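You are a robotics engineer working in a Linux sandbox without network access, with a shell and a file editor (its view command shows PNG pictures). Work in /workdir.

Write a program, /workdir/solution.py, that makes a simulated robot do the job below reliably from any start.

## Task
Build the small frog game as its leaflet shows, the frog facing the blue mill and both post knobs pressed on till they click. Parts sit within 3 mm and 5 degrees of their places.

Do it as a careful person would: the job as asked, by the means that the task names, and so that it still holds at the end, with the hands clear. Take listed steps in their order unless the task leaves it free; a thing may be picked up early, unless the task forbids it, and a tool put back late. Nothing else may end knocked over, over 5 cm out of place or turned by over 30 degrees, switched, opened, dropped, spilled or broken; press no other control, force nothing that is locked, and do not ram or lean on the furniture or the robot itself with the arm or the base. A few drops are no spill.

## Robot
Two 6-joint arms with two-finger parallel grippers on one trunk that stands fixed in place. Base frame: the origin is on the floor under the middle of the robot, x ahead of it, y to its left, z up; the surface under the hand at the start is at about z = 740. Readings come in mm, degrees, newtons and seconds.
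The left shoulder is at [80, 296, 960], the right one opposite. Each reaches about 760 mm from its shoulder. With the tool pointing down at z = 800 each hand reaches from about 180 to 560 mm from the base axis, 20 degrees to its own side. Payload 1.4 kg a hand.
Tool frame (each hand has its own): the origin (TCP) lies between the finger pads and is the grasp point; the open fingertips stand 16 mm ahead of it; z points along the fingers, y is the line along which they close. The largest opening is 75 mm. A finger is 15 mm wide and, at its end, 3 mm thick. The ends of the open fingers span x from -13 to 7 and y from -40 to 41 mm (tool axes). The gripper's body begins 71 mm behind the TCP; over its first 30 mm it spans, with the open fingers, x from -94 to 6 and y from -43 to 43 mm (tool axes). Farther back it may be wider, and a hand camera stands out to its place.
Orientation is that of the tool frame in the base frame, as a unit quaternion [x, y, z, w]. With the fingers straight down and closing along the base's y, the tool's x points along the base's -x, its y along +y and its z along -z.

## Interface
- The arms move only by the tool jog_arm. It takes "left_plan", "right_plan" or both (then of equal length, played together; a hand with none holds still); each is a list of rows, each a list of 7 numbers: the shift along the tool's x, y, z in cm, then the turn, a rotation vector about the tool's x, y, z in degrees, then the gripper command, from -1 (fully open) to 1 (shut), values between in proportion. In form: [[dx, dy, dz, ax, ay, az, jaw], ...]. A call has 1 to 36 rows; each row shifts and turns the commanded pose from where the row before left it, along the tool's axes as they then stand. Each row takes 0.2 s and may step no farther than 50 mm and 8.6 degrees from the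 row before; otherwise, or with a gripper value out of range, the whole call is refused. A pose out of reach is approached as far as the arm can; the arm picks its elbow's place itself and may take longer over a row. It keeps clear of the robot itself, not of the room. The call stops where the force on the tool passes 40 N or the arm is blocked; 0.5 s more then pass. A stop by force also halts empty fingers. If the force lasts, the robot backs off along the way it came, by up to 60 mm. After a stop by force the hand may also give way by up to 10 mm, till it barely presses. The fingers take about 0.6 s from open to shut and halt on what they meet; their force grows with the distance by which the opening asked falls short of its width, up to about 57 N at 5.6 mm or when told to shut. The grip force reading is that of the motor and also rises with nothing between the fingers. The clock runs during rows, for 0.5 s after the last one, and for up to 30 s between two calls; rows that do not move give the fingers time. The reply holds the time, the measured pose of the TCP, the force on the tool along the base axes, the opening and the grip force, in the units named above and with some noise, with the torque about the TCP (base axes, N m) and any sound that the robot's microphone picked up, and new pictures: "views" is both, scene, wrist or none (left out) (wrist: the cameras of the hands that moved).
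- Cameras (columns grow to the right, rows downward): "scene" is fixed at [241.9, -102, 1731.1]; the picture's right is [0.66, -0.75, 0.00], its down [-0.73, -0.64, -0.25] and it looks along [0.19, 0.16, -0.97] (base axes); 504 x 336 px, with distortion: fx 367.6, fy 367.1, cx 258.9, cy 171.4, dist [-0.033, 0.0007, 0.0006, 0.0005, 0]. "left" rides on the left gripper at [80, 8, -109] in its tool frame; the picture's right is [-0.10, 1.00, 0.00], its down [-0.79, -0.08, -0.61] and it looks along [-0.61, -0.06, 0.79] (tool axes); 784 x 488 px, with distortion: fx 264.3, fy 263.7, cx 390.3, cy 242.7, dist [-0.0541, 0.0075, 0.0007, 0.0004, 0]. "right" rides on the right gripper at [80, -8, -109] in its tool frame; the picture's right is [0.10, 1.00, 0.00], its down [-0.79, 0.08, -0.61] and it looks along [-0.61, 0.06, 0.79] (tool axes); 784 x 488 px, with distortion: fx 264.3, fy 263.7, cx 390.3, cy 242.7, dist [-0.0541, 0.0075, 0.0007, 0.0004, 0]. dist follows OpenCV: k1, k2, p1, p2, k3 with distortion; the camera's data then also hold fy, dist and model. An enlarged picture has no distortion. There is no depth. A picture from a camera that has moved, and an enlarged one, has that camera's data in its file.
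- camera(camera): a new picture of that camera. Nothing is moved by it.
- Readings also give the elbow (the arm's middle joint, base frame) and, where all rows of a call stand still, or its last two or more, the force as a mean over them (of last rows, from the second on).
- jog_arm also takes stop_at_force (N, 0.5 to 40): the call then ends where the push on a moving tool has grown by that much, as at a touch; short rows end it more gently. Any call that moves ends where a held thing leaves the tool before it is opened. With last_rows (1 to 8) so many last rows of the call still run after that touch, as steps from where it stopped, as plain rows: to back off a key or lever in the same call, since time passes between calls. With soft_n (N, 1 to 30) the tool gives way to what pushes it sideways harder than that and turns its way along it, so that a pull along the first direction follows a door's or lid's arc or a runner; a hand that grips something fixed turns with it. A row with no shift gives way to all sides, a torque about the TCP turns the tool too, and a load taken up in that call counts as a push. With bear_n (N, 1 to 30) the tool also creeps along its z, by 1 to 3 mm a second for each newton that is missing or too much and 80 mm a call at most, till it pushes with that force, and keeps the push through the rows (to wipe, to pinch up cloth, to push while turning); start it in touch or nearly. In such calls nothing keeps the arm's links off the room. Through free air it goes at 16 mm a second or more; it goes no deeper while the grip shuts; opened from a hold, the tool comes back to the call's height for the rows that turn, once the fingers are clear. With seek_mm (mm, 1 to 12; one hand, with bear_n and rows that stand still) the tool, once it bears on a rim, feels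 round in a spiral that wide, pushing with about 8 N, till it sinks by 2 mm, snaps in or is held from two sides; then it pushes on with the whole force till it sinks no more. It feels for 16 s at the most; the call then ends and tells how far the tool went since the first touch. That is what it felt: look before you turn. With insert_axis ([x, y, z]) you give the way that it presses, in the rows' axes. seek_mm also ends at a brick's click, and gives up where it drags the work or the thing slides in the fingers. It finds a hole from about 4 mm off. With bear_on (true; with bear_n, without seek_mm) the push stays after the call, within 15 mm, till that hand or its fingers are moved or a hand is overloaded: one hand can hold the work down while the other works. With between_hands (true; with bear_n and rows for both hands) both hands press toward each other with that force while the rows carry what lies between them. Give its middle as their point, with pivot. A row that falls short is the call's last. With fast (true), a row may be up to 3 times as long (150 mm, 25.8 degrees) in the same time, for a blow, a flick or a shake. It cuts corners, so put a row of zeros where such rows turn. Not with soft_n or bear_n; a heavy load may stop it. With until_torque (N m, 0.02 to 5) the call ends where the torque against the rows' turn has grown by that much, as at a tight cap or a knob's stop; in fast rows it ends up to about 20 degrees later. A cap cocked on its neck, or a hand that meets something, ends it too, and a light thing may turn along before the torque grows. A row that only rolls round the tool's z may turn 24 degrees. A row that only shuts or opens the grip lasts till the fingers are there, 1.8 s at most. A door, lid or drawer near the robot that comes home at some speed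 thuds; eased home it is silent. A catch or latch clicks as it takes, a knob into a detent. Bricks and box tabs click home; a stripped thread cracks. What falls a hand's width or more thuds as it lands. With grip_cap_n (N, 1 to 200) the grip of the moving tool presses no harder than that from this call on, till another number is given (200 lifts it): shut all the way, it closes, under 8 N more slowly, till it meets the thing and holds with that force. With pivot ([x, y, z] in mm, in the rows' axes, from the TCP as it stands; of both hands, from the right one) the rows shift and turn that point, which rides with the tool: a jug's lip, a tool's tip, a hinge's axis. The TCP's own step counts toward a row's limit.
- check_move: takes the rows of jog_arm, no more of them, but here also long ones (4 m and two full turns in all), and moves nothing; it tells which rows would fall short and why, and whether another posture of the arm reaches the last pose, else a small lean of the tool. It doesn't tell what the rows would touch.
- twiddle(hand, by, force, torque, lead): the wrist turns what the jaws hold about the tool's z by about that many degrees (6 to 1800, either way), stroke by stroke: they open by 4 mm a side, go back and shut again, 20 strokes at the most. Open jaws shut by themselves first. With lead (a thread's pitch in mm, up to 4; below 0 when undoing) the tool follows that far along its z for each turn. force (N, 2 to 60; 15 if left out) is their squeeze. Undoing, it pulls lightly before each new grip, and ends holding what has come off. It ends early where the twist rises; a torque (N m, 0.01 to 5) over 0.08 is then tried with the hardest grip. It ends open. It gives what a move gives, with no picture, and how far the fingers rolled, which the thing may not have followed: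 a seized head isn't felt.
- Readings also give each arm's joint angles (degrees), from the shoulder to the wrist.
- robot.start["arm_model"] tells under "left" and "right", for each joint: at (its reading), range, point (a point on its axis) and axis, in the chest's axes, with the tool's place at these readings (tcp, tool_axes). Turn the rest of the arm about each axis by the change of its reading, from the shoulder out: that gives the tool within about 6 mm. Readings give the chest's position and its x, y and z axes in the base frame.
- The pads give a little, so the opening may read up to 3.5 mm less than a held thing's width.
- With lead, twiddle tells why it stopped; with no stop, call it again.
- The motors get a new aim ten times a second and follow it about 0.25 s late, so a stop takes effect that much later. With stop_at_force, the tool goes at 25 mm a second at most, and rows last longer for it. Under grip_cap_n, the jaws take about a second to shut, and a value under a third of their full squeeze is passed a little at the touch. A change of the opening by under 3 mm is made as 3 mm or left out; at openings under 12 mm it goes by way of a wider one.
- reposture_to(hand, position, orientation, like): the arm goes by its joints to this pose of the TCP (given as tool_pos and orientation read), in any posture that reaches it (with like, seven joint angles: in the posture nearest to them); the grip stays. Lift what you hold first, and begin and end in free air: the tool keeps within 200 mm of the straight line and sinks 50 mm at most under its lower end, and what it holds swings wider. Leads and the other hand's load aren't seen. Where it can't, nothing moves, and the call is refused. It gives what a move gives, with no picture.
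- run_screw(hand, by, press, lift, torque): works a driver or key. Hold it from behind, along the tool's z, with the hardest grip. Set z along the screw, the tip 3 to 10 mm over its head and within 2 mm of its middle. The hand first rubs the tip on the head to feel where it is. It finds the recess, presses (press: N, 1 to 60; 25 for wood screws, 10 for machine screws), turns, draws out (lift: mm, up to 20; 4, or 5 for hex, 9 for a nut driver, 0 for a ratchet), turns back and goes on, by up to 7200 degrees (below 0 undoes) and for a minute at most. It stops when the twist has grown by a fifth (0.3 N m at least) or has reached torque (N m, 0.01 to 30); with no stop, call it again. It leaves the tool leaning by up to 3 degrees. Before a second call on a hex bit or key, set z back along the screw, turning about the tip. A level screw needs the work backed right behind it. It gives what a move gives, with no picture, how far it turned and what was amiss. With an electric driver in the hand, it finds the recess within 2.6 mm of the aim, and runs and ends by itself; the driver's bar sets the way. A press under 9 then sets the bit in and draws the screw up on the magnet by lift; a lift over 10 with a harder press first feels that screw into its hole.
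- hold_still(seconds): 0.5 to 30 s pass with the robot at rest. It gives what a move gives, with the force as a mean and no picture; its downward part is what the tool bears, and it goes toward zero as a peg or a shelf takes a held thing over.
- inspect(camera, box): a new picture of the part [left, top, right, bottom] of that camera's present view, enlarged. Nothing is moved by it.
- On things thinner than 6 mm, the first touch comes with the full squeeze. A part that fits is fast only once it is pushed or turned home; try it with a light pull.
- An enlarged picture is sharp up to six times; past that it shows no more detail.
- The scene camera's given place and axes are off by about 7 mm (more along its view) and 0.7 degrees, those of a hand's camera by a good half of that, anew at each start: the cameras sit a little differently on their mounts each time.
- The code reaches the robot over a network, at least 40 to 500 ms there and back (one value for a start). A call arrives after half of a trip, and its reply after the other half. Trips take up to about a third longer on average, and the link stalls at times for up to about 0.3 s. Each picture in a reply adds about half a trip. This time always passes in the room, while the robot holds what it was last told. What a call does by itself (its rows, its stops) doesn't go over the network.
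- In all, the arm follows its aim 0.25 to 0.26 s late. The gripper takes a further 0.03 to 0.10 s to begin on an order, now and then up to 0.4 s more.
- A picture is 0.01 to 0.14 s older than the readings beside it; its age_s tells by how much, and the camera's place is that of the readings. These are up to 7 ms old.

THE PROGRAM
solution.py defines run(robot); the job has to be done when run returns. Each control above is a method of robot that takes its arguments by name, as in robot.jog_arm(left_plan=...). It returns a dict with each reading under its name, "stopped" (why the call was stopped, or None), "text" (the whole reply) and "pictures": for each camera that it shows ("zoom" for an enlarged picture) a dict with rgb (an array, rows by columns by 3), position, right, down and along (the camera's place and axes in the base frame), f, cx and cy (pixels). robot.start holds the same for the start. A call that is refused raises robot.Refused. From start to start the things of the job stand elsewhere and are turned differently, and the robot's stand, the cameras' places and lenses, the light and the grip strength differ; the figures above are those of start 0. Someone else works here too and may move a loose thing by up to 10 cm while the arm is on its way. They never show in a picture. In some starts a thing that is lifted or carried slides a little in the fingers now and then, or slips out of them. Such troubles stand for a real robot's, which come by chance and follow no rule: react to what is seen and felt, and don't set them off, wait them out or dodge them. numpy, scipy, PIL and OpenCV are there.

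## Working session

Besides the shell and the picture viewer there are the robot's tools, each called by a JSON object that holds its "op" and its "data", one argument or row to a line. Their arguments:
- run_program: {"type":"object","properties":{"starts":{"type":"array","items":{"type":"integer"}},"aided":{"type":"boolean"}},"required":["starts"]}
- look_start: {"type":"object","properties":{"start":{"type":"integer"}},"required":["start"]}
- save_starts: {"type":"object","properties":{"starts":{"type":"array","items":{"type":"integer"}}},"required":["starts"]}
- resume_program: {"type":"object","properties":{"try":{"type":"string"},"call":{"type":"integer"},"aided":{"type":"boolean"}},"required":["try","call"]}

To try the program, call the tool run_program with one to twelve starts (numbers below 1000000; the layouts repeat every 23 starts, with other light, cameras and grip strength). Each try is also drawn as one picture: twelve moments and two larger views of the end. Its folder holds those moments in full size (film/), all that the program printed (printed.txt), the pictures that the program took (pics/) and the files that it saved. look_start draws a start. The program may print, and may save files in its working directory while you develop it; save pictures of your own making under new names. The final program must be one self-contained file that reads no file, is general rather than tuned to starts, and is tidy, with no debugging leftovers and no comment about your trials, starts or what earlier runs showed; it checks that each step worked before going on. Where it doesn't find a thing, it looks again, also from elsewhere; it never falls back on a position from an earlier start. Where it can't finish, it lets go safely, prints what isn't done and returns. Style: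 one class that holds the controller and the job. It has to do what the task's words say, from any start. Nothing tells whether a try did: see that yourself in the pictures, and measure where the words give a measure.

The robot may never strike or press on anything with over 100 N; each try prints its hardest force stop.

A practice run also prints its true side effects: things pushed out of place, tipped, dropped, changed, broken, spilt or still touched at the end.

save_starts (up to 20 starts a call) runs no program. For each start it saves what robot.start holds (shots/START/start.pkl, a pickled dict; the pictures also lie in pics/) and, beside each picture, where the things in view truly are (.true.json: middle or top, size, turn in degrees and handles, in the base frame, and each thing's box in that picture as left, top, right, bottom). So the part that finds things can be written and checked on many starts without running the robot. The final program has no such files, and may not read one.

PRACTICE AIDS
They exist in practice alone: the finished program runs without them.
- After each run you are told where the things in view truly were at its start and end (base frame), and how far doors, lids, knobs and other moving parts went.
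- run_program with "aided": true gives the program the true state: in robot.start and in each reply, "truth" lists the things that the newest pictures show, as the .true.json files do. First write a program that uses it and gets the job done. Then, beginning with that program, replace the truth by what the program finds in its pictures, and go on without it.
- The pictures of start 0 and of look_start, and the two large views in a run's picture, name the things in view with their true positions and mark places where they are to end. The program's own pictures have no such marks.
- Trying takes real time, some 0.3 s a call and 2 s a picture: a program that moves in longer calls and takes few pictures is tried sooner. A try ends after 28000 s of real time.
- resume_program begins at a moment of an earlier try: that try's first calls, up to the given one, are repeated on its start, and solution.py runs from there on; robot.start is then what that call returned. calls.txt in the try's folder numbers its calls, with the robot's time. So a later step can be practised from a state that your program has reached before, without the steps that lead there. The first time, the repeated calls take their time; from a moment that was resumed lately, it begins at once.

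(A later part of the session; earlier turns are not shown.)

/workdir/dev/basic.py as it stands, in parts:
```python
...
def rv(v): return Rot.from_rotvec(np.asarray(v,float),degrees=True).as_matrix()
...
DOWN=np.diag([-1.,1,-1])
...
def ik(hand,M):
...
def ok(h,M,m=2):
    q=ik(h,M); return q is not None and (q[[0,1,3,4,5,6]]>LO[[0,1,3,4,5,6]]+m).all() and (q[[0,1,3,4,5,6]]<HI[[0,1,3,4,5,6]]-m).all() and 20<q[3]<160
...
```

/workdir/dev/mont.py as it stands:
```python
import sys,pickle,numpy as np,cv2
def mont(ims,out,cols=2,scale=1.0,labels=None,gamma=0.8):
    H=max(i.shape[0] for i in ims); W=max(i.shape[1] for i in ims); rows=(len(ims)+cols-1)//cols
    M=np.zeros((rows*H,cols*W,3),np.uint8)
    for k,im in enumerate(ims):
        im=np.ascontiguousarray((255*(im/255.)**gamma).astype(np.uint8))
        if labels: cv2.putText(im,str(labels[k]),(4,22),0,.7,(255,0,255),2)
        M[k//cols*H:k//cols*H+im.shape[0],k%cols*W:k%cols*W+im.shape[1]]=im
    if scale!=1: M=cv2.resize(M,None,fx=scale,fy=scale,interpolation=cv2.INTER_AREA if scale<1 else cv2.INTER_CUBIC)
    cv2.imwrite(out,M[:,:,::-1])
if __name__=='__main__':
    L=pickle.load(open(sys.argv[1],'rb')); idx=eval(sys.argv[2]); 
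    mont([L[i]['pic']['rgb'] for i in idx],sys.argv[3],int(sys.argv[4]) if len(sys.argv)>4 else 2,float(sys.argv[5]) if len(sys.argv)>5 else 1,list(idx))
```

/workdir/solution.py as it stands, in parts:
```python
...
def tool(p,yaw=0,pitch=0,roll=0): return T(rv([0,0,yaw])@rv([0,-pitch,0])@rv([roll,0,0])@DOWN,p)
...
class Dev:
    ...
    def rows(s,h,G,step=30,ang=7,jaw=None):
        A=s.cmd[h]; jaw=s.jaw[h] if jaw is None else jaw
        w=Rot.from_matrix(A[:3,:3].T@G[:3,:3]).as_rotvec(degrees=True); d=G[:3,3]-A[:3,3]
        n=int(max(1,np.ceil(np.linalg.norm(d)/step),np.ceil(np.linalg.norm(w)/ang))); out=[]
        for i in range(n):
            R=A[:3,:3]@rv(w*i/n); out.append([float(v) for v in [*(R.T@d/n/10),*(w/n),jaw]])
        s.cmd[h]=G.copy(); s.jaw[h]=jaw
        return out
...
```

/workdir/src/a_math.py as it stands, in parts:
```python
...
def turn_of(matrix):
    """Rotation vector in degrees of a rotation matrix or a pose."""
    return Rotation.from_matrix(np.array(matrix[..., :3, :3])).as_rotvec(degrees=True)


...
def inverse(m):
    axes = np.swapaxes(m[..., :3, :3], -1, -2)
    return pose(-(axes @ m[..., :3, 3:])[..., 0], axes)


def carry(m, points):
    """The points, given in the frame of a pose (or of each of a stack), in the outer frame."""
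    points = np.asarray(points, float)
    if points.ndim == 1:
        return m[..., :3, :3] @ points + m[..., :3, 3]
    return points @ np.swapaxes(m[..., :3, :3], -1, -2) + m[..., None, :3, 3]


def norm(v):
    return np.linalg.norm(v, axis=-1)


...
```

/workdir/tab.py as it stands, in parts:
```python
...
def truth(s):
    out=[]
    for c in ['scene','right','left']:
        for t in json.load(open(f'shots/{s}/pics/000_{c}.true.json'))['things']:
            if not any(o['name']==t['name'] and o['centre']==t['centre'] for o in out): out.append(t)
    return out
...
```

```bash
cd /workdir; cat dev/basic.py dev/models.py dev/tools.py; cat tab.py
```

```text
import numpy as np, pickle, cv2
from scipy.spatial.transform import Rotation as Rot
np.set_printoptions(precision=2, suppress=True, linewidth=160)
def rv(v): return Rot.from_rotvec(np.asarray(v,float),degrees=True).as_matrix()
def T(R=np.eye(3),p=(0,0,0)):
    M=np.eye(4); M[:3,:3]=R; M[:3,3]=p; return M
def inv(M): return T(M[:3,:3].T,-M[:3,:3].T@M[:3,3])
DOWN=np.diag([-1.,1,-1])
def tool(p,yaw=0,pitch=0,roll=0): return T(rv([0,0,yaw])@rv([0,-pitch,0])@rv([roll,0,0])@DOWN,p)
def ik(hand,M):
    s=1 if hand=='left' else -1
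    R=M[:3,:3]; W=M[:3,3]-166.3*R[:,2]-44*R[:,0]-np.array([60,300*s,960])
    az=np.arctan2(W[1],W[0]); Rz=rv([0,0,-np.degrees(az)]); z=Rz@R[:,2]; x=Rz@R[:,0]
    pit=np.arctan2(z[0],z[2])%(2*np.pi); side=np.arcsin(z[1])
    u=np.array([np.sin(pit),0,np.cos(pit)]); n=np.array([-np.cos(pit),0,np.sin(pit)])
    r=np.hypot(W[0],W[1])-20-74*u[0]; h=W[2]-74*u[2]; d=np.hypot(r,h)
    c=(d*d-264**2-252.3**2)/(2*264*252.3)
    if abs(c)>1: return None
    e=np.arccos(c); q1=np.arctan2(r,h)-np.arctan2(252.3*np.sin(e),264+252.3*np.cos(e))
    q1,e,pit,side,az=np.degrees([q1,e,pit,side,az]); q3=e+13.77
    roll=np.degrees(np.arctan2(-x@np.cross(n,z),-x@n))
    return np.array([-s*az,q1,0,q3,pit-q1-q3,90+s*side,s*roll])
class Dev:
    def __init__(s,robot):
        s.r=robot; s.last=robot.start; s.cmd={h:s.pose(h) for h in('left','right')}; s.jaw={'left':-1,'right':-1}; s.log=[]
    def pose(s,h): return T(Rot.from_quat(s.last[h+'_orientation']).as_matrix(),s.last[h+'_tool_pos'])
    def rows(s,h,G,step=30,ang=7,jaw=None):
        A=s.cmd[h]; jaw=s.jaw[h] if jaw is None else jaw
        w=Rot.from_matrix(A[:3,:3].T@G[:3,:3]).as_rotvec(degrees=True); d=G[:3,3]-A[:3,3]
        n=int(max(1,np.ceil(np.linalg.norm(d)/step),np.ceil(np.linalg.norm(w)/ang))); out=[]
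        for i in range(n):
            R=A[:3,:3]@rv(w*i/n); out.append([float(v) for v in [*(R.T@d/n/10),*(w/n),jaw]])
        s.cmd[h]=G.copy(); s.jaw[h]=jaw
        return out
    def go(s,h,G,step=30,jaw=None,extra=0,**k):
        rows=s.rows(h,G,step,jaw=jaw)+[[0,0,0,0,0,0,s.jaw[h]]]*extra
        while rows:
            s.last=s.r.jog_arm(**{h+'_plan':rows[:36]},**k); rows=rows[36:]
        P=s.pose(h); q=ik(h,P)
        print(h,'t',s.last['clock'],'goal',G[:3,3],'err',P[:3,3]-G[:3,3],Rot.from_matrix(P[:3,:3]@G[:3,:3].T).as_rotvec(degrees=True),'F',s.last[h+'_ft_force'],'q',s.last[h+'_joint angles'],'ikerr',None if q is None else np.abs(q-s.last[h+'_joint angles']).max().round(1),s.last['stopped'])
    def snap(s,h,box=None,tag=''):
        r=s.r.camera(camera=h) if box is None else s.r.inspect(camera=h,box=box)
        p=r['pictures'][h if box is None else 'zoom']
        s.log.append(dict(tag=tag,hand=h,box=box,pic=p,read={k:v for k,v in r.items() if k!='pictures'}))
        return r
    def save(s): pickle.dump(s.log,open('log.pkl','wb'))
LO=np.array([-148,-88,-1,2,-88,2,-118]); HI=np.array([173,118,1,175,88,178,118])
def ok(h,M,m=2):
    q=ik(h,M); return q is not None and (q[[0,1,3,4,5,6]]>LO[[0,1,3,4,5,6]]+m).all() and (q[[0,1,3,4,5,6]]<HI[[0,1,3,4,5,6]]-m).all() and 20<q[3]<160
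def fk(hand,q):
    s=1 if hand=='left' else -1
    a=np.radians([q[1],q[1]+q[3]-13.77,q[1]+q[3]+q[4],s*(q[5]-90),s*q[6]])
    d=lambda t:np.array([np.sin(t),0,np.cos(t)])
    u=d(a[2]); n=np.array([-u[2],0,u[0]]); z=u*np.cos(a[3])+np.array([0,1,0])*np.sin(a[3])
    x=-n*np.cos(a[4])-np.cross(n,z)*np.sin(a[4])
    W=np.array([20,0,0])+264*d(a[0])+252.3*d(a[1])+74*u
    Rz=rv([0,0,-s*q[0]])
    return T(Rz@np.c_[x,np.cross(z,x),z],Rz@(W+166.3*z+44*x)+[60,300*s,960])
def camT(h):
    s=1 if h=='left' else -1
    R=np.c_[[-.0978*s,.9952,0],[-.7877,-.0774*s,-.6112],[-.6083,-.0598*s,.7915]]
    U,_,V=np.linalg.svd(R); return T(U@V,[80,8*s,-109])
def jrows(s,h,G,jaw=None):
    q0=ik(h,s.cmd[h]); q1=ik(h,G); n=int(max(1,np.abs(q1-q0).max()/5)); out=[]
    for i in range(1,n+1): out+=s.rows(h,fk(h,q0+(q1-q0)*i/n),45,8,jaw)
    return out
def play(s,h,rows,**k):
    while rows:
        s.last=s.r.jog_arm(**{h+'_plan':rows[:36]},**k); rows=rows[36:]
        if s.last['stopped']: print('STOP',s.last['stopped'])
        odd=[l for l in s.last['text'].split('\n') if not l.startswith(('left_','right_','chest','clock')) and 'allow a turn' not in l]
        if odd: print(odd,[k for k in s.last if not k.startswith(('left_','right_'))])
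    if np.linalg.norm(s.pose(h)[:3,3]-s.cmd[h][:3,3])>15: print('resync',s.last[h+'_joint angles']); s.cmd[h]=s.pose(h)
def above(h,M,z=960):
    q=ik(h,M)
    while fk(h,q)[2,3]<z:
        up=T(p=[0,0,10])@fk(h,q)
        if ok(h,up): q=ik(h,up)
        else: q=q-[0,1.5,0,0,0,0,0]
    return fk(h,q)
def travel(s,h,G):
    rows=[]
    for M in (above(h,s.cmd[h]),above(h,G),G): rows+=jrows(s,h,M)
    play(s,h,rows); P=s.pose(h); print(h,'err',P[:3,3]-G[:3,3],Rot.from_matrix(P[:3,:3]@G[:3,:3].T).as_rotvec(degrees=True),ik(h,G))
def viewpose(h,P,az,el,D,zmin,rng=np.random.default_rng(0)):
    v=-np.array([np.cos(np.radians(el))*np.cos(np.radians(az)),np.cos(np.radians(el))*np.sin(np.radians(az)),np.sin(np.radians(el))])
    best=None; Ci=inv(camT(h))
    for extra in (0,20,40,60,90,130):
      c=np.array(P)-(D+extra)*v
      for i in range(1500):
        ray=np.array([rng.uniform(-.6,.6),rng.uniform(-.6,-.25),1]); ray/=np.linalg.norm(ray)
        R=rv(v*rng.uniform(0,360))@Rot.align_vectors([v],[ray])[0].as_matrix()
        M=T(R,c)@Ci
        pts=(M@np.array([[0,41,16,1],[0,-41,16,1],[-94,43,-71,1],[-94,-43,-71,1],[95,0,-100,1],[-44,0,-200,1]]).T).T
        if pts[:,2].min()<zmin or not ok(h,M,4) or (pts[:,0]-.6*(pts[:,2]-740)).max()>640: continue
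        cost=abs(ray[0])+abs(ray[1])+.5*(1+M[2,2])
        if best is None or cost<best[0]: best=(cost,M)
      if best: return best[1]
def shoot(s,h,P,az,el,D,zmin,size,tag,tiles=1):
    M=viewpose(h,P,az,el,D,zmin)
    if M is None: print('no view',tag,az,el); return
    travel(s,h,M); r=s.snap(h,tag=tag); p=r['pictures'][h]
    c=np.c_[p['right'],p['down'],p['along']].T@(np.array(P)-p['position']); u=p['f']*c[:2]/c[2]+[p['cx'],p['cy']]
    w=max(131,size*264/c[2]*1.6); w=min(w,480)
    for i in range(tiles):
      for j in range(tiles):
        hw=np.array([w,w*488/784])/2; cc=u+(np.array([i,j])-(tiles-1)/2)*hw*1.9; cc=np.clip(cc,hw,[784,488]-hw)
        s.snap(h,[int(x) for x in [*(cc-hw),*(cc+hw)]],tag)
P0=dict(deck=46,dt=14,bw=110,bd=95,px=88,py=73,fh=32,rh=90,pinx=99,piny=84,pinr=4,pintop=157,pinc=1.5,pinch=2,
 fy=28,fs=15,rx=58,ry=28,rr=14.5,my=-51,mr=14.5,s1=40.5,s2=74,ss=9,forkx=20,forkt=3,forkw=7.5,forkh=22,forktop=32,forkg=3,forkl=2,forkc=4,
 rib=8,slot=5,ribt=4,lead=2,leadh=5,sx=99,by=84,frib=30,srib=24,brib=84,lip=14,pf=.8,wall=8)
def base_model(p):
    p=Record(**p); d=p.deck; P=[block((-p.bw,p.bw),(-p.bd,p.bd),(d-p.dt,d),GREEN,.2),block((-p.bw,p.bw),(-p.bd+8,p.bd),(0,d-p.dt),RED,.5),block((-p.bw+p.wall,p.bw-p.wall),(-p.bd,-p.bd+8),(0,p.lip),RED,.5)]
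    R=[rim(square(0,p.fy,p.fs),d,GREEN),rim(ring(p.mr,24)+(0,p.my),d,GREEN)]
    for s in(-1,1):
        P+=[block((s*p.px,s*p.bw),(-p.bd,-p.py),(d,d+p.fh),RED,p.pf),block((s*p.px,s*p.bw),(p.py,p.bd),(d,d+p.rh),RED,p.pf),
            lathe([(p.pinr,d+p.rh),(p.pinr,p.pintop-p.pinch),(p.pinr-p.pinc,p.pintop)],2,(s*p.pinx,p.piny),WOOD,16),
            block((s*p.forkx,s*(p.forkx+p.forkt)),(p.my-p.forkw,p.my+p.forkw),(d,d+p.forkh),YELLOW)]
        for t in(-1,1):
            rb=lambda c,h:[(c+t*p.slot,d),(c+t*(p.slot+p.ribt),d),(c+t*(p.slot+p.ribt),d+h),(c+t*(p.slot+p.lead),d+h),(c+t*p.slot,d+h-p.leadh)]
            P+=[prism(rb(s*p.sx,p.frib),1,(-p.py,-p.py+p.rib),RED),prism(rb(s*p.sx,p.srib),1,(p.py-p.rib,p.py),RED),prism(rb(p.by,p.brib),0,(s*p.px,s*(p.px-p.rib)),RED),
                prism([(p.my+t*p.forkg,d+p.forkh),(p.my+t*p.forkw,d+p.forkh),(p.my+t*p.forkw,d+p.forktop),(p.my+t*(p.forkg+p.forkl),d+p.forktop),(p.my+t*p.forkg,d+p.forktop-p.forkc)],0,(s*p.forkx,s*(p.forkx+p.forkt)),YELLOW)]
        R+=[rim(ring(p.rr,24)+(s*p.rx,p.ry),d,GREEN),rim(square(s*p.s1,p.my,p.ss),d,GREEN),rim(square(s*p.s2,p.my,p.ss),d,GREEN)]
    return shape(P,R)
def peg(x,half,top,c,ch): return convex([(x+a*w,b*w,z) for a in(-1,1) for b in(-1,1) for w,z in((half-c,0),(half,ch),(half,top))],YELLOW)
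F0=dict(c=2,ch=2,pg=7,ph=12,by=4,bz=26,bx_=22,by_=22,bz_=16,hx=19,hy=12,hz=19,hx_=6.5,hy_=15,hz_=7,fx=16,fy=-16,fz=16,fx_=4.5,fy_=8,fz_=4.5,
 lw=16,ly=-28,lz=21,lt=2,la=0,uw=16,uy=-28,uz=42,ut=2.2,ua=20,ul=24,ex=10,ey=-12,ez=43,er=5,px=10,py=-16,pz=44,pr=2.4,mw=13,my=-19,jf=1.5)
def frog_model(p):
    p=Record(**p); P=[peg(0,p.pg,16,p.c,p.ch),oval((0,p.by,p.bz),(p.bx_,p.by_,p.bz_),YELLOW),
      block((-p.lw,p.lw),(0,22),(-p.lt,p.lt),YELLOW,p.jf,pose((0,p.ly,p.lz),turn([-p.la,0,0]))),
      block((-p.uw,p.uw),(0,p.ul),(-p.ut,p.ut),YELLOW,p.jf,pose((0,p.uy,p.uz),turn([-p.ua,0,0])))]
    for s in(-1,1): P+=[oval((s*p.hx,p.hy,p.hz),(p.hx_,p.hy_,p.hz_),YELLOW),oval((s*p.fx,p.fy,p.fz),(p.fx_,p.fy_,p.fz_),YELLOW),oval((s*p.ex,p.ey,p.ez),[p.er]*3,YELLOW),oval((s*p.px,p.py,p.pz),[p.pr]*3,PLAIN)]
    return shape(P)
M0=dict(L=27,r=2.5,c=.4,bl=17,bw=16.5,bt=1,f=.4)
def mill_model(p):
    p=Record(**p); return shape([lathe([(p.r-p.c,-p.L),(p.r,p.c-p.L),(p.r,p.L-p.c),(p.r-p.c,p.L)],0,(0,0),PLAIN,12)]+[block((-p.bl,p.bl),(-p.bw,p.bw),(-p.bt,p.bt),BLUE,p.f,spin([a,0,0])) for a in(45,-45)])
S0=dict(pc=2,pch=2,pg=5,ph=11.5,cw=9,cd=6,ch=15.7,r=20,t=5,z=33,c=1.2,ct=1.2)
def sun_model(p):
    p=Record(**p); return shape([peg(0,p.pg,p.ph,p.pc,p.pch),block((-p.cw,p.cw),(-p.cd,p.cd),(p.ph,p.ch),YELLOW,.8),lathe([(p.r-p.c,-p.t),(p.r,p.ct-p.t),(p.r,p.t-p.ct),(p.r-p.c,p.t)],1,(0,p.z),YELLOW,24)])
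B0=dict(pc=1.5,pch=2,pg=4,ph=11,x=17,lw=6,ld=6,lh=32,w=23,d=6,h=40,f=2,lf=.5)
def bridge_model(p):
    p=Record(**p); P=[block((-p.w,p.w),(-p.d,p.d),(p.lh,p.h),YELLOW,p.f)]
    for s in(-1,1): P+=[peg(s*p.x,p.pg,p.ph,p.pc,p.pch),block((s*p.x-p.lw,s*p.x+p.lw),(-p.ld,p.ld),(p.ph,p.lh),YELLOW,p.lf)]
    return shape(P)
R0=dict(L=112,w=12,h=13,x=99,r=4.5,s=11)
def rail_model(p):
    p=Record(**p); return shape([block((-p.L,p.L),(-p.w,p.w),(0,p.h),GREEN,.2)],[rim(square(0,0,p.s),p.h,GREEN)]+[rim(ring(p.r,16)+(s*p.x,0),p.h,GREEN) for s in(-1,1)])
K0=dict(r=10.7,h=12,r1=10.5,r2=11.5,h2=16,r3=8,h3=23,r4=1,H=26)
def knob_model(p):
    p=Record(**p); return shape([lathe([(p.r,0),(p.r,p.h)],2,(0,0),CREAM,24),lathe([(p.r1,p.h),(p.r2,p.h2),(p.r3,p.h3),(p.r4,p.H)],2,(0,0),CREAM,24)])
D0=dict(L=72,t=4,H=70,h=28,xa=-60,xb=55,BL=87,BH=89,gap=38,z=10)
def side_piece(p,y=0,z=0): return prism([(-p.L,z),(p.L,z),(p.L,z+p.H),(p.xb,z+p.H),(-p.L,z+p.h)],1,(y-p.t,y+p.t),RED,.2)
D0.update(hl=75,hw=52,hh=10,bx=48,bl=8,bt=7,bh=28,bg=4.5); del D0['xa']
def boards_model(p):
    p=Record(**p); P=[side_piece(p,0,p.z),side_piece(p,-p.gap,p.z),block((-p.BL,p.BL),(p.gap-p.t,p.gap+p.t),(p.z,p.z+p.BH),CREAM,.5),block((-p.hl,p.hl),(-p.hw,p.hw),(0,p.z),WOOD,.8)]
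    for y in(-p.gap,0,p.gap):
        for s in(-1,1):
            for t in(-1,1): P.append(block((s*p.bx-p.bl,s*p.bx+p.bl),(y+t*p.bg,y+t*(p.bg+p.bt)),(p.z,p.bh),WOOD,.5))
    return shape(P)
import sys,pickle,json,time,os; sys.path.insert(0,'dev')
from mont import mont
for f in ('a_math','b_shapes','d_vision'): exec(open(f'src/{f}.py').read())
exec(open('dev/models.py').read())
np.set_printoptions(precision=2, suppress=True, linewidth=170)
def overlay(view,items,up=1,crop=None):
    im=np.clip(view.rgb,0,255).astype(np.uint8); im=cv2.resize(im,None,fx=up,fy=up,interpolation=cv2.INTER_CUBIC); allu=[]
    for m,at in items:
        l=visible_outline(view,m,at,[(a,b) for a,b in items if a is not m],2500); u=(project(view,l.points)+.5)*up-.5; allu.append(u)
        for (x,y),k in zip(u,l.kind): cv2.circle(im,(int(x*16),int(y*16)),8,[(0,255,255),(255,255,255),(255,128,255)][k],-1,cv2.LINE_AA,4)
    if crop is not None and len(allu[0]):
        lo=np.maximum(allu[0].min(0)-crop,0).astype(int); hi=(allu[0].max(0)+crop).astype(int); im=im[lo[1]:hi[1],lo[0]:hi[0]]
    return im
def groups(path,tags):
    L=pickle.load(open(path,'rb')); G=[]
    for i,l in enumerate(L):
        if l['box'] is None: G.append(Record(views=[],tag=l['tag'],hand=l['hand'],read=l['read'],i=i,path=path))
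        G[-1].views.append(make_view(l['pic']))
    return [g for g in G if g.tag in tags]
from scipy.spatial import cKDTree
def bundle(build,P,free,G,reaches,sig=3.0,verbose=True,others=lambda g:[]):
    """G: groups with .views and .at (model in the camera frame)."""
    P=dict(P); Pst=dict(P); n=len(free)
    for reach in reaches:
        m=build(P); ms=[build({**P,k:P[k]+.1}) for k in free]; data=[]
        for gi,g in enumerate(G):
            eye=inverse(g.at)[:3,3]; l0=outline(m,eye,.25); t0=cKDTree(l0.points); D=[]
            ls=[outline(x,eye,.25) for x in ms]; ts=[cKDTree(np.c_[l.points,3*l.across]) for l in ls]
            for v in g.views:
                l=visible_outline(v,m,g.at,others(g),1500 if v.dist is not None else 2500)
                if len(l.points)<5: continue
                px=max(2.5,reach*v.focal[0]/norm(carry(g.at,m.middle))); e=find_edges(v,l,px); X0=carry(inverse(g.at),l.points); A0=l.across@g.at[:3,:3]
                dP=np.zeros((len(X0),n))
                for j,(lj,tj) in enumerate(zip(ls,ts)):
                    d,i=tj.query(np.c_[X0,3*A0]); dd=((lj.points[i]-X0)*A0).sum(1)/.1; dP[:,j]=np.where((d<.5)&(np.abs(dd)>.03),dd,0)
                data.append((gi,v,X0,A0,dP,e,px))
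        dp=np.zeros(n)
        for narrow in (.6,.45,.3,.22,.22):
            H=np.zeros((n+6*len(G),)*2); b=np.zeros(len(H)); res=[]
            for gi,v,X0,A0,dP,e,px in data:
                at=G[gi].at; mid=carry(at,m.middle); mi,w,J=match_edges(v,carry(at,X0+A0*(dP@dp)[:,None]),e,mid,px*narrow)
                Jp=(J[:,:3]*(A0@at[:3,:3].T)).sum(1)[:,None]*dP; J=np.c_[Jp,J]; ix=np.r_[np.arange(n),n+6*gi+np.arange(6)]; w2=w/(px*narrow)**2
                H[np.ix_(ix,ix)]+=J.T@(J*w2[:,None]); b[ix]+=J.T@(mi*w2); res.append(np.c_[mi*norm(mid)/v.focal[0],w])
            pr=np.r_[np.full(n,sig**-2.),np.full(6*len(G),.01)]; b[:n]-=pr[:n]*(dp+[P[k]-Pst[k] for k in free]); x=np.linalg.solve(H+np.diag(pr),b); dp+=x[:n]
            for gi,g in enumerate(G): g.at=moved(g.at@pose(m.middle),x[n+6*gi:n+6*gi+6])@pose(-m.middle)
        for k,d in zip(free,dp): P[k]=P[k]+d
        res=np.vstack(res)
    sd=np.sqrt(np.diag(np.linalg.inv(H+np.diag(pr))))
    if verbose: print('rms',np.sqrt((res[:,0]**2*res[:,1]).sum()/res[:,1].sum()).round(3),'w',res[:,1].mean().round(2),' '.join(f'{k}={P[k]:.2f}'+('?' if s>.15 else '') for k,s in zip(free,sd)))
    return P
def init(m,path,tags,W,tries=12,slack=8,skip=(),jit=5):
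    G=[]; rng=np.random.default_rng(0)
    for g in groups(path,tags):
        if g.i in skip: continue
        v=g.views[0]; like=likeness(v.rgb); S=[(x,x.camera,[]) for x in g.views]
        l=visible_outline(v,m,inverse(v.camera)@W,[],300)
        if len(l.points)<5: continue
        u=project(v,l.points); n=project(v,l.points+.05*l.across)-u; n=unit(n); k=(l.kind==1)&(l.colour!=PLAIN); u,n,c=u[k],n[k],l.colour[k]; best=[]
        for dx in range(-30,31,2):
            for dy in range(-30,31,2):
                a=np.clip(u+(dx,dy)-1.5*n,0,v.size-1).astype(int); b=np.clip(u+(dx,dy)+2.5*n,0,v.size-1).astype(int)
                best.append(((like[a[:,1],a[:,0],c]-like[b[:,1],b[:,0],c]).sum(),dx,dy))
        _,dx,dy=max(best); r0=rays_of(v,u.mean(0)); r1=rays_of(v,u.mean(0)+(dx,dy))
        W1=v.camera@spin(np.degrees(np.cross(r0,r1)))@inverse(v.camera)@W
        r=max((fit(m,moved(W1,np.r_[rng.normal(size=3)*jit*(k>0)*.4,0,0,0]),S,slack,(6,3)) for k in range(tries)),key=lambda r:r.score)
        g.at=inverse(v.camera)@r.pose; g.W=W; print(g.i,offset(W,r.pose),round(r.share,2)); G.append(g)
    return G
def W_(x,y,z,yaw): return pose([x,y,z],turn([0,0,yaw]))
R6,R7,R8='runs/006_start22/log.pkl','runs/007_start10/log.pkl','runs/008_start10/log.pkl'
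import json,glob,pickle,sys
def truth(s):
    out=[]
    for c in ['scene','right','left']:
        for t in json.load(open(f'shots/{s}/pics/000_{c}.true.json'))['things']:
            if not any(o['name']==t['name'] and o['centre']==t['centre'] for o in out): out.append(t)
    return out
if __name__=='__main__':
  for s in range(int(sys.argv[1]),int(sys.argv[2])):
    d=pickle.load(open(f'shots/{s}/start.pkl','rb'))
    print('==',s,'cam',d['pictures']['scene']['position'],d['pictures']['scene']['f'],d['left_tool_pos'],d['right_tool_pos'], d['arm_model']['left']['point'][0])
    for t in sorted(truth(s),key=lambda t:t['name']):
        if 'piston' in t['name'] or 'follower' in t['name']: continue
        print('  ',t['name'][:16].ljust(16),[int(x) for x in t['centre']],[int(x) for x in t['size']],int(t['yaw']),t['tilt'],t['foot_top_z'], {k:v for k,v in t.items() if k not in('name','centre','size','yaw','tilt','foot_top_z','box')} or '')
```

```bash
cd /workdir; cat > dev/lay.py <<'E'
import sys; sys.path.insert(0,'.')
from tab import *
for s in range(23):
    T=truth(s); o=[]
    for t in sorted(T,key=lambda t:t['name']):
        n=t['name']
        if any(k in n for k in('piston','follower')): continue
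        o.append(f"{n[:7]}({int(t['centre'][0])},{int(t['centre'][1])},{int(t['yaw'])}"+(f",t{int(t['tilt'])}" if t['tilt'] and t['tilt']>3 else '')+')')
    print(s,' '.join(o))
print(truth(0)[0], [t['name'] for t in truth(0)])
E
python3 dev/lay.py
```

```text
0 blue mi(301,-242,-146) board h(447,263,7) brass f(477,-213,-116,t37) lettere(442,301,7) peg hol(449,-151,-83) post kn(584,109,119) post kn(355,161,141) sloping(452,225,7) sloping(447,263,7) small f(455,20,-90) top rai(298,69,-87) yellow (335,41,122,t90) yellow (617,-80,89) yellow (593,33,-24)
1 blue mi(510,-351,38) brass f(308,-13,-76) lettere(445,147,9) peg hol(415,-260,-90) post kn(504,253,42) post kn(595,32,137) sloping(457,72,9) sloping(451,109,9) small f(455,-80,-90) top rai(316,-44,-83) yellow (431,-336,-166) yellow (647,-306,126) yellow (371,-356,-135)
2 blue mi(531,-267,-105) board h(418,240,-5) brass f(382,-233,20,t36) frog ga(710,-3,-93) lettere(421,278,-5) peg hol(365,-160,-90) post kn(468,330,112) post kn(232,175,-18) sloping(415,202,-5) sloping(418,240,-5) small f(399,40,-90) top rai(260,16,-91) yellow (217,-116,-101) yellow (461,-224,45) yellow (453,-105,-83,t60)
3 blue mi(392,-312,-128) brass f(473,-264,-93,t37) lettere(425,252,14) peg hol(429,-210,-89) post kn(297,131,-172) post kn(578,172,-64) sloping(444,178,14) sloping(435,215,14) small f(476,-19,88) top rai(283,-11,-88) yellow (273,-290,-71) yellow (586,-271,97) yellow (335,-96,-57)
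4 blue mi(568,-291,-64) board h(442,195,-5) brass f(272,-111,-72) lettere(445,233,-5) peg hol(415,-210,-90) post kn(319,308,-100) post kn(620,202,24) sloping(438,158,-5) sloping(442,195,-5) small f(470,-27,-95) top rai(283,-42,-88) yellow (607,-198,123) yellow (451,-289,-16) yellow (427,-250,-179)
5 blue mi(542,-355,99) brass f(451,-329,-26) lettere(438,174,-1) peg hol(415,-260,-90) post kn(569,282,-131) post kn(316,94,101) sloping(437,98,-1) sloping(437,136,-1) small f(467,-92,-96) top rai(298,-87,-95) yellow (294,-351,12) yellow (353,-337,123) yellow (274,-268,-114)
6 blue mi(389,-223,103) board h(541,307,-25) brass f(310,-201,63) lettere(557,341,-25) peg hol(415,-110,-90) post kn(289,306,91) post kn(342,290,65) sloping(526,272,-25) sloping(541,307,-25) small f(446,58,-94) top rai(312,70,-90) yellow (275,-47,-55) yellow (456,-166,30) yellow (603,81,-132)
7 blue mi(503,-264,60) brass f(393,-160,-88) lettere(436,267,-13) peg hol(394,-160,-88) post kn(232,256,-155) post kn(309,284,32) sloping(420,193,-13) sloping(428,230,-13) small f(403,26,-94) top rai(253,75,-90) yellow (254,24,67) yellow (228,-122,-122) yellow (499,-130,167)
8 blue mi(658,-234,152) board h(519,162,6) brass f(640,-317,-178) lettere(515,200,6) peg hol(399,-264,-91) post kn(384,246,125) post kn(384,79,62) sloping(523,125,6) sloping(519,162,6) small f(467,-70,-95) top rai(323,-38,96) yellow (464,-333,1) yellow (599,-251,-112) yellow (482,-209,-89,t60)
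9 blue mi(577,-192,161) board h(395,274,-24) brass f(547,83,86) lettere(410,309,-24) peg hol(365,-110,-90) post kn(247,278,173) post kn(214,84,168) sloping(379,240,-24) sloping(395,274,-24) small f(405,70,-90) top rai(265,65,-89) yellow (285,115,-92) yellow (225,185,-59) yellow (229,-48,60)
10 blue mi(607,-268,-114) board h(483,80,-16) brass f(280,-380,0) lettere(493,117,-16) peg hol(432,-303,-91) post kn(342,60,132) post kn(378,205,-3) sloping(472,44,-16) sloping(483,80,-16) small f(451,-151,180) top rai(303,-130,-92) yellow (550,-356,-119) yellow (266,-296,-74) yellow (390,-406,-134)
11 blue mi(646,-91,-65) board h(553,235,-2) brass f(504,-232,14) lettere(554,273,-2) peg hol(465,-160,-90) post kn(324,-23,60) post kn(467,341,172) sloping(552,197,-2) sloping(553,235,-2) small f(505,20,-90) top rai(371,20,-92) yellow (432,-254,-83) yellow (316,-121,106) yellow (588,-135,7,t92)
12 blue mi(406,-365,95) board h(532,108,5) brass f(263,1,5,t111) lettere(528,146,5) peg hol(415,-260,-90) post kn(413,232,7) post kn(307,190,-138) sloping(535,70,5) sloping(532,108,5) small f(472,-83,-89) top rai(318,-60,-98) yellow (474,-341,-54) yellow (648,-308,-144) yellow (597,-254,34)
13 blue mi(602,8,105) board h(500,210,5) brass f(443,-230,-100) lettere(496,248,5) peg hol(415,-145,-90) post kn(517,324,-25) post kn(431,312,17) sloping(503,172,5) sloping(500,210,5) small f(455,20,-90) top rai(310,51,-85) yellow (523,-189,-107,t17) yellow (606,-231,-144) yellow (354,-234,104)
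14 blue mi(640,-27,160) board h(498,187,3) brass f(367,-255,40) lettere(496,225,3) post kn(476,278,-144) post kn(372,178,-57) sloping(500,149,3) sloping(498,187,3) small f(498,0,-89) top rai(369,24,89) yellow (509,-229,-135) yellow (446,-240,167) yellow (645,-245,52)
15 blue mi(607,-211,-131) board h(479,100,-8) brass f(420,-412,44) lettere(484,138,-8) peg hol(415,-310,-90) post kn(299,60,-28) post kn(366,82,33) sloping(474,62,-8) sloping(479,100,-8) small f(450,-111,-91) top rai(303,-148,-78) yellow (279,-251,28,t90) yellow (578,-346,-178) yellow (344,-389,167)
16 blue mi(570,-382,-122) brass f(407,-356,64) lettere(465,128,-6) peg hol(365,-260,-90) post kn(261,107,-8) post kn(494,202,58) sloping(457,52,-6) sloping(461,90,-6) small f(432,-98,176) top rai(267,-59,-93) yellow (216,-263,50,t90) yellow (226,-323,-161) yellow (520,-314,-145)
17 blue mi(613,-355,124) brass f(383,-346,101) lettere(442,116,-9) peg hol(415,-260,-90) post kn(396,267,60) post kn(586,89,-131) sloping(431,41,-9) sloping(437,78,-9) small f(466,-96,-1) top rai(305,-54,-83) yellow (281,-227,112) yellow (614,-203,-65) yellow (613,3,-62)
18 blue mi(653,-218,-89) board h(545,228,17) brass f(553,-201,-124) lettere(534,265,17) peg hol(533,-140,-91) post kn(406,330,95) post kn(401,279,126) sloping(556,192,17) sloping(545,228,17) small f(555,20,-90) top rai(400,42,-90) yellow (434,36,-92,t90) yellow (416,-241,-113) yellow (702,-15,-155)
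19 blue mi(601,163,104) brass f(306,7,131) lettere(484,249,-7) peg hol(415,-160,-90) post kn(307,276,-98) post kn(598,61,-169) sloping(475,173,-7) sloping(479,211,-7) small f(466,1,-93) top rai(312,10,-90) yellow (532,-231,-158) yellow (381,-245,-93) yellow (610,-23,-131)
20 blue mi(316,-354,-177) board h(449,158,4) brass f(421,-326,98) lettere(446,195,4) peg hol(465,-260,-90) post kn(335,134,-66) post kn(317,17,57) sloping(451,120,4) sloping(449,158,4) small f(505,-80,-90) top rai(362,-80,-90) yellow (374,-44,179,t23) yellow (647,-138,79) yellow (637,-186,-161)
21 blue mi(571,-265,-67) board h(399,205,-13) brass f(357,-282,-31,t36) frog ga(700,19,-97) lettere(408,242,-13) peg hol(365,-210,-90) post kn(239,189,58) post kn(263,254,-117) sloping(391,168,-13) sloping(399,205,-13) small f(451,-34,-80) top rai(298,0,-86) yellow (223,21,72) yellow (241,-38,176,t90) yellow (286,-273,-49)
22 blue mi(574,-336,107) board h(362,60,9) brass f(444,-407,-41) lettere(357,98,9) peg hol(415,-310,-90) post kn(530,145,156) post kn(590,-48,11) sloping(368,22,9) sloping(362,60,9) small f(455,-130,-90) top rai(293,-133,-96) yellow (329,-190,70,t90) yellow (581,-228,76) yellow (558,-405,65)
{'name': 'small frog game base', 'centre': [455.0, 20.0, 818.0], 'size': [220.0, 190.0, 157.0], 'yaw': -90.0, 'tilt': 0, 'foot_top_z': [740.0, 897.0], 'box': [226, 106, 343, 210]} ['small frog game base', 'brass frog', 'blue mill', 'yellow bridge', 'sloping side board', 'yellow bridge', 'sloping side board', 'lettered back board', 'top rail', 'yellow sun', 'post knob', 'post knob', 'board holder', 'peg holder', 'piston wing nut', 'brass follower']
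```

View /workdir/start0/pics/000_scene.png

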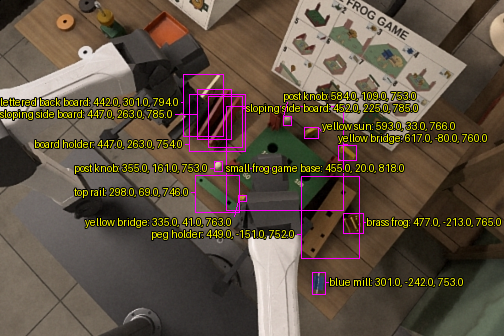

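```bash
cd /workdir; cat > dev/r2.py <<'E'
exec(open('dev/basic.py').read())
# max x reachable with closing axis along world x
for z in (865,885):
  for y in (-150,-80,0,60,130,200):
    o=[]
    for tilt in (0,20,35,50,65):
        best=0;bq=None
        for flip in (90,-90):
            for x in range(400,700,3):
                M=T(rv([-tilt,0,0])@rv([0,0,flip])@DOWN,[x,y,z]); q=ik('left',M)
                if ok('left',M,1) or (q is not None and 15<q[3]<160 and abs(q[6])<118 and abs(q[4])<88 and 2<q[5]<178):
                    if x>best: best=x;bq=(flip,q.round())
        o.append(f'{tilt}:{best}({bq[0] if bq else ""})')
    print(z,y,*o)
E
python3 dev/r2.py; python3 - <<'E'
import pickle
d=pickle.load(open('/workdir/shots/3/start.pkl','rb'))
print({k:v for k,v in d['pictures']['left'].items() if k!='rgb'})
print(d['arm_model']['left'])
print([ (pickle.load(open(f'/workdir/shots/{s}/start.pkl','rb'))['chest position']) for s in range(0,23,3)])
E
```

```text
865 -150 0:0() 20:0() 35:448(-90) 50:508(-90) 65:553(-90)
865 -80 0:0() 20:448(-90) 35:502(-90) 50:547(-90) 65:583(-90)
865 0 0:439(-90) 20:550(90) 35:577(90) 50:595(90) 65:604(-90)
865 60 0:532(90) 20:568(90) 35:586(90) 50:598(90) 65:610(90)
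865 130 0:556(90) 20:580(90) 35:589(90) 50:595(90) 65:598(-90)
865 200 0:568(90) 20:580(90) 35:583(90) 50:580(90) 65:574(-90)
885 -150 0:0() 20:0() 35:439(-90) 50:502(-90) 65:550(-90)
885 -80 0:0() 20:439(-90) 35:493(-90) 50:541(-90) 65:580(-90)
885 0 0:427(-90) 20:547(90) 35:571(90) 50:592(90) 65:601(-90)
885 60 0:523(90) 20:562(90) 35:583(90) 50:598(90) 65:610(90)
885 130 0:547(90) 20:574(90) 35:586(90) 50:592(90) 65:595(90)
885 200 0:562(90) 20:574(90) 35:577(90) 50:577(90) 65:568(-90)
{'position': array([ 200.5,  450.4, 1094.3]), 'right': array([0.0984, 0.9951, 0.006 ]), 'down': array([ 0.7912, -0.082 ,  0.6061]), 'along': array([ 0.6036, -0.0549, -0.7954]), 'f': 264.3, 'cx': 390.3, 'cy': 242.7, 'fy': 263.7, 'dist': array([-0.0541,  0.0075,  0.0007,  0.0004,  0.    ]), 'model': 'radial', 'age_s': 0.042}
{'at': [-28.22, 5.88, 0.0, 97.71, 76.56, 90.55, -28.26], 'range': [[-148.0, 173.0], [-88.0, 118.0], [0.0, 0.0], [2.0, 175.0], [-88.0, 88.0], [2.0, 178.0], [-118.0, 118.0]], 'point': [[60.0, 300.0, -40.9], [77.6, 309.4, 0.0], [77.6, 309.4, 0.0], [101.5, 322.2, 262.6], [323.7, 441.5, 263.4], [358.3, 460.1, 189.3], [323.3, 441.7, 154.1]], 'axis': [[0.0, 0.0, -1.0], [-0.4729, 0.8811, 0.0], [0.0, 0.0, 0.0], [-0.4729, 0.8811, 0.0], [-0.4729, 0.8811, 0.0], [0.8811, 0.4729, -0.0026], [0.0069, -0.0072, 1.0]], 'slides': [False, False, False, False, False, False, False], 'tcp': [278.4, 442.7, 23.4], 'tool_axes': [[-1.0, 0.0007, 0.0069], [0.0007, 1.0, 0.0072], [-0.0069, 0.0072, -1.0]]}
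[[-0.1, -0.2, 960.2], [-0.1, -0.0, 959.9], [0.0, 0.1, 960.1], [-0.0, 0.0, 960.0], [-0.2, 0.0, 960.0], [-0.1, 0.1, 959.9], [0.1, 0.0, 960.0], [-0.1, 0.1, 960.1]]
```

```bash
cd /workdir; cat > src/e_arm.py <<'E'
# ---------------------------------------------------------------- arms

HANDS = ("left", "right")
SHOULDER = {"left": np.array([60.0, 300.0, 960.0]), "right": np.array([60.0, -300.0, 960.0])}
UPPER, FORE, WRIST, BEND = 264.0, 252.3, 74.0, 13.77
LINKS = np.array([(20, 0, 0), (0, 0, UPPER), (0, 0, FORE), (0, 0, WRIST), (0, 0, 0), (44, 0, 166.3)], float)
AXES = np.array([Z, Y, Y, Y, X, Z])
LOWEST = np.array([-140, -60, 8, BEND - 88, -88, -118])
HIGHEST = np.array([140, 118, 140, BEND + 88, 88, 118])


def chain(hand, joints):
    """The frames of the six links, each at its joint, and then of the tool, for any stack of joint angles."""
    frames, end = [], pose(SHOULDER[hand])
    for axis, link, angle in zip(AXES, LINKS, np.moveaxis(np.radians(joints), -1, 0)):
        cross, angle = np.cross(np.eye(3), axis), np.asarray(angle)[..., None, None]
        frames.append(end @ pose(axes=np.eye(3) + np.sin(angle) * cross + (1 - np.cos(angle)) * cross @ cross))
        end = frames[-1] @ pose(link)
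    return frames + [end]


def tool_at(hand, joints):
    return chain(hand, joints)[-1]


def joints_for(hand, tool):
    """Joint angles that give the tool poses; NaN where the arm is too short."""
    x, z = tool[..., :3, 0], tool[..., :3, 2]
    wrist = carry(tool, -LINKS[5]) - SHOULDER[hand]
    swing = np.arctan2(wrist[..., 1], wrist[..., 0])
    out, side = (np.stack([np.cos(a), np.sin(a), 0 * a], -1) for a in (swing, swing + np.pi / 2))
    pitch = np.arctan2((z * out).sum(-1), z[..., 2]) % (2 * np.pi)
    level = np.cos(pitch)[..., None] * out - np.sin(pitch)[..., None] * Z
    r, h = norm(wrist[..., :2]) - LINKS[0, 0] - WRIST * np.sin(pitch), wrist[..., 2] - WRIST * np.cos(pitch)
    cosine = (r * r + h * h - UPPER ** 2 - FORE ** 2) / (2 * UPPER * FORE)
    elbow = np.arccos(np.where(np.abs(cosine) < 1, cosine, np.nan))
    lift = np.arctan2(r, h) - np.arctan2(FORE * np.sin(elbow), UPPER + FORE * np.cos(elbow))
    return np.degrees(np.stack([swing, lift, elbow, pitch - lift - elbow, -np.arcsin(np.clip((z * side).sum(-1), -1, 1)),
                                np.arctan2((x * np.cross(z, level)).sum(-1), (x * level).sum(-1))], -1))


def leeway(joints):
    """How many degrees the joints are inside their ranges."""
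    return np.nan_to_num(np.minimum(joints - LOWEST, HIGHEST - joints), nan=-99).min(-1)
E
cat > dev/e2.py <<'E'
import pickle
def camT(h):
    s=1 if h=='left' else -1
    return pose([80,8*s,-109],Rotation.from_matrix(np.c_[[-.0978*s,.9952,0],[-.7877,-.0774*s,-.6112],[-.6083,-.0598*s,.7915]]).as_matrix())
class D:
    def __init__(s,r): s.r=r; s.last=r.start; s.cmd={h:s.pose(h) for h in HANDS}; s.log=[]
    def pose(s,h): return pose(s.last[h+'_tool_pos'],Rotation.from_quat(s.last[h+'_orientation']).as_matrix())
    def goq(s,h,q,pic=False,tag=''):
        q0=joints_for(h,s.cmd[h]); n=int(max(1,np.ceil(np.abs(q-q0).max()/3.5))); rows=[]
        for i in range(1,n+1):
            G=tool_at(h,q0+(q-q0)*i/n); d=inverse(s.cmd[h])@G; rows.append([*map(float,d[:3,3]/10),*map(float,turn_of(d)),-1]); s.cmd[h]=G
        while rows:
            s.last=s.r.jog_arm(**{h+'_plan':rows[:36]}); rows=rows[36:]
        odd=[k for k in s.last if 'reach' in k]
        if odd or s.last['stopped']: print(odd,s.last['stopped'],q); s.cmd[h]=s.pose(h)
        e=dict(hand=h,tag=tag,q=q,q0=q0,odd=bool(odd),read={k:v for k,v in s.last.items() if k not in('pictures','text')})
        if pic: e['pic']=s.r.camera(camera=h)['pictures'][h]
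        s.log.append(e)
def run(robot):
    d=D(robot); rng=np.random.default_rng(1)
    b=[t for t in robot.start['truth'] if 'base' in t['name']][0]; c=np.array(b['centre']); c[2]=790; print(b)
    pts=np.array([[0,41,16],[0,-41,16],[-94,43,-71],[-94,-43,-71],[95,0,-100],[-44,0,-200]])
    def good(h,q):
        M=tool_at(h,q); P=carry(M,pts); return (P[...,2].min(-1)>925)&((P[...,0]-.6*(P[...,2]-740)).max(-1)<c[0]+130)&(P[...,0].min(-1)>150)&(P[...,1].min(-1)>-480)
    park={'left':np.array([45,0,80,95,0,0.]),'right':np.array([-35,0,80,95,0,0.])}
    d.goq('right',park['right'])
    for h in HANDS:
        Q=rng.uniform(np.maximum(LOWEST+5,[-70,-10,0,-20,-60,-120]),np.minimum(HIGHEST-5,[70,80,120,99,60,120]),(200000,6)); Q=Q[good(h,Q)]
        p=carry(inverse(tool_at(h,Q)@camT(h)),c); k=(p[:,2]>170)&(p[:,2]<400)&(np.abs(p[:,0]/p[:,2])<.6)&(p[:,1]/p[:,2]<-.05)&(p[:,1]/p[:,2]>-.55); Q=Q[k]; print(len(Q))
        n=0
        for q in Q:
            q0=joints_for(h,d.cmd[h])
            if n and not good(h,q0+np.linspace(0,1,20)[:,None]*(q-q0)).all(): continue
            d.goq(h,q,True,'far'); n+=1
            if n%6==0:
                for sg in (1,-1): d.goq(h,q+sg*rng.choice([-1,1],6)*2.5,True,'near')
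            if n in(10,20):
                for k in list(range(1,7))+list(range(5,-7,-1))+list(range(-5,1)): d.goq(h,q+k*.4*np.array([1,1,-1,1,1,1]),False,'step')
            if n==26: break
        d.goq(h,park[h])
    pickle.dump((b,d.log),open('log.pkl','wb'))
E
cat src/a_math.py src/e_arm.py dev/e2.py > solution.py; python3 - <<'E'
exec(open('/workdir/solution.py').read())
q=np.array([28.22,5.88,97.71-BEND,76.56+BEND,-.55,28.26]); M=tool_at('left',q); print(M.round(3), joints_for('left',M))
E
```

```text
[[-1.00000e+00  1.00000e-03 -7.00000e-03  2.78456e+02]
 [ 1.00000e-03  1.00000e+00  7.00000e-03  4.42687e+02]
 [ 7.00000e-03  7.00000e-03 -1.00000e+00  9.83414e+02]
 [ 0.00000e+00  0.00000e+00  0.00000e+00  1.00000e+00]] [28.22  5.88 83.94 90.33 -0.55 28.26]
```

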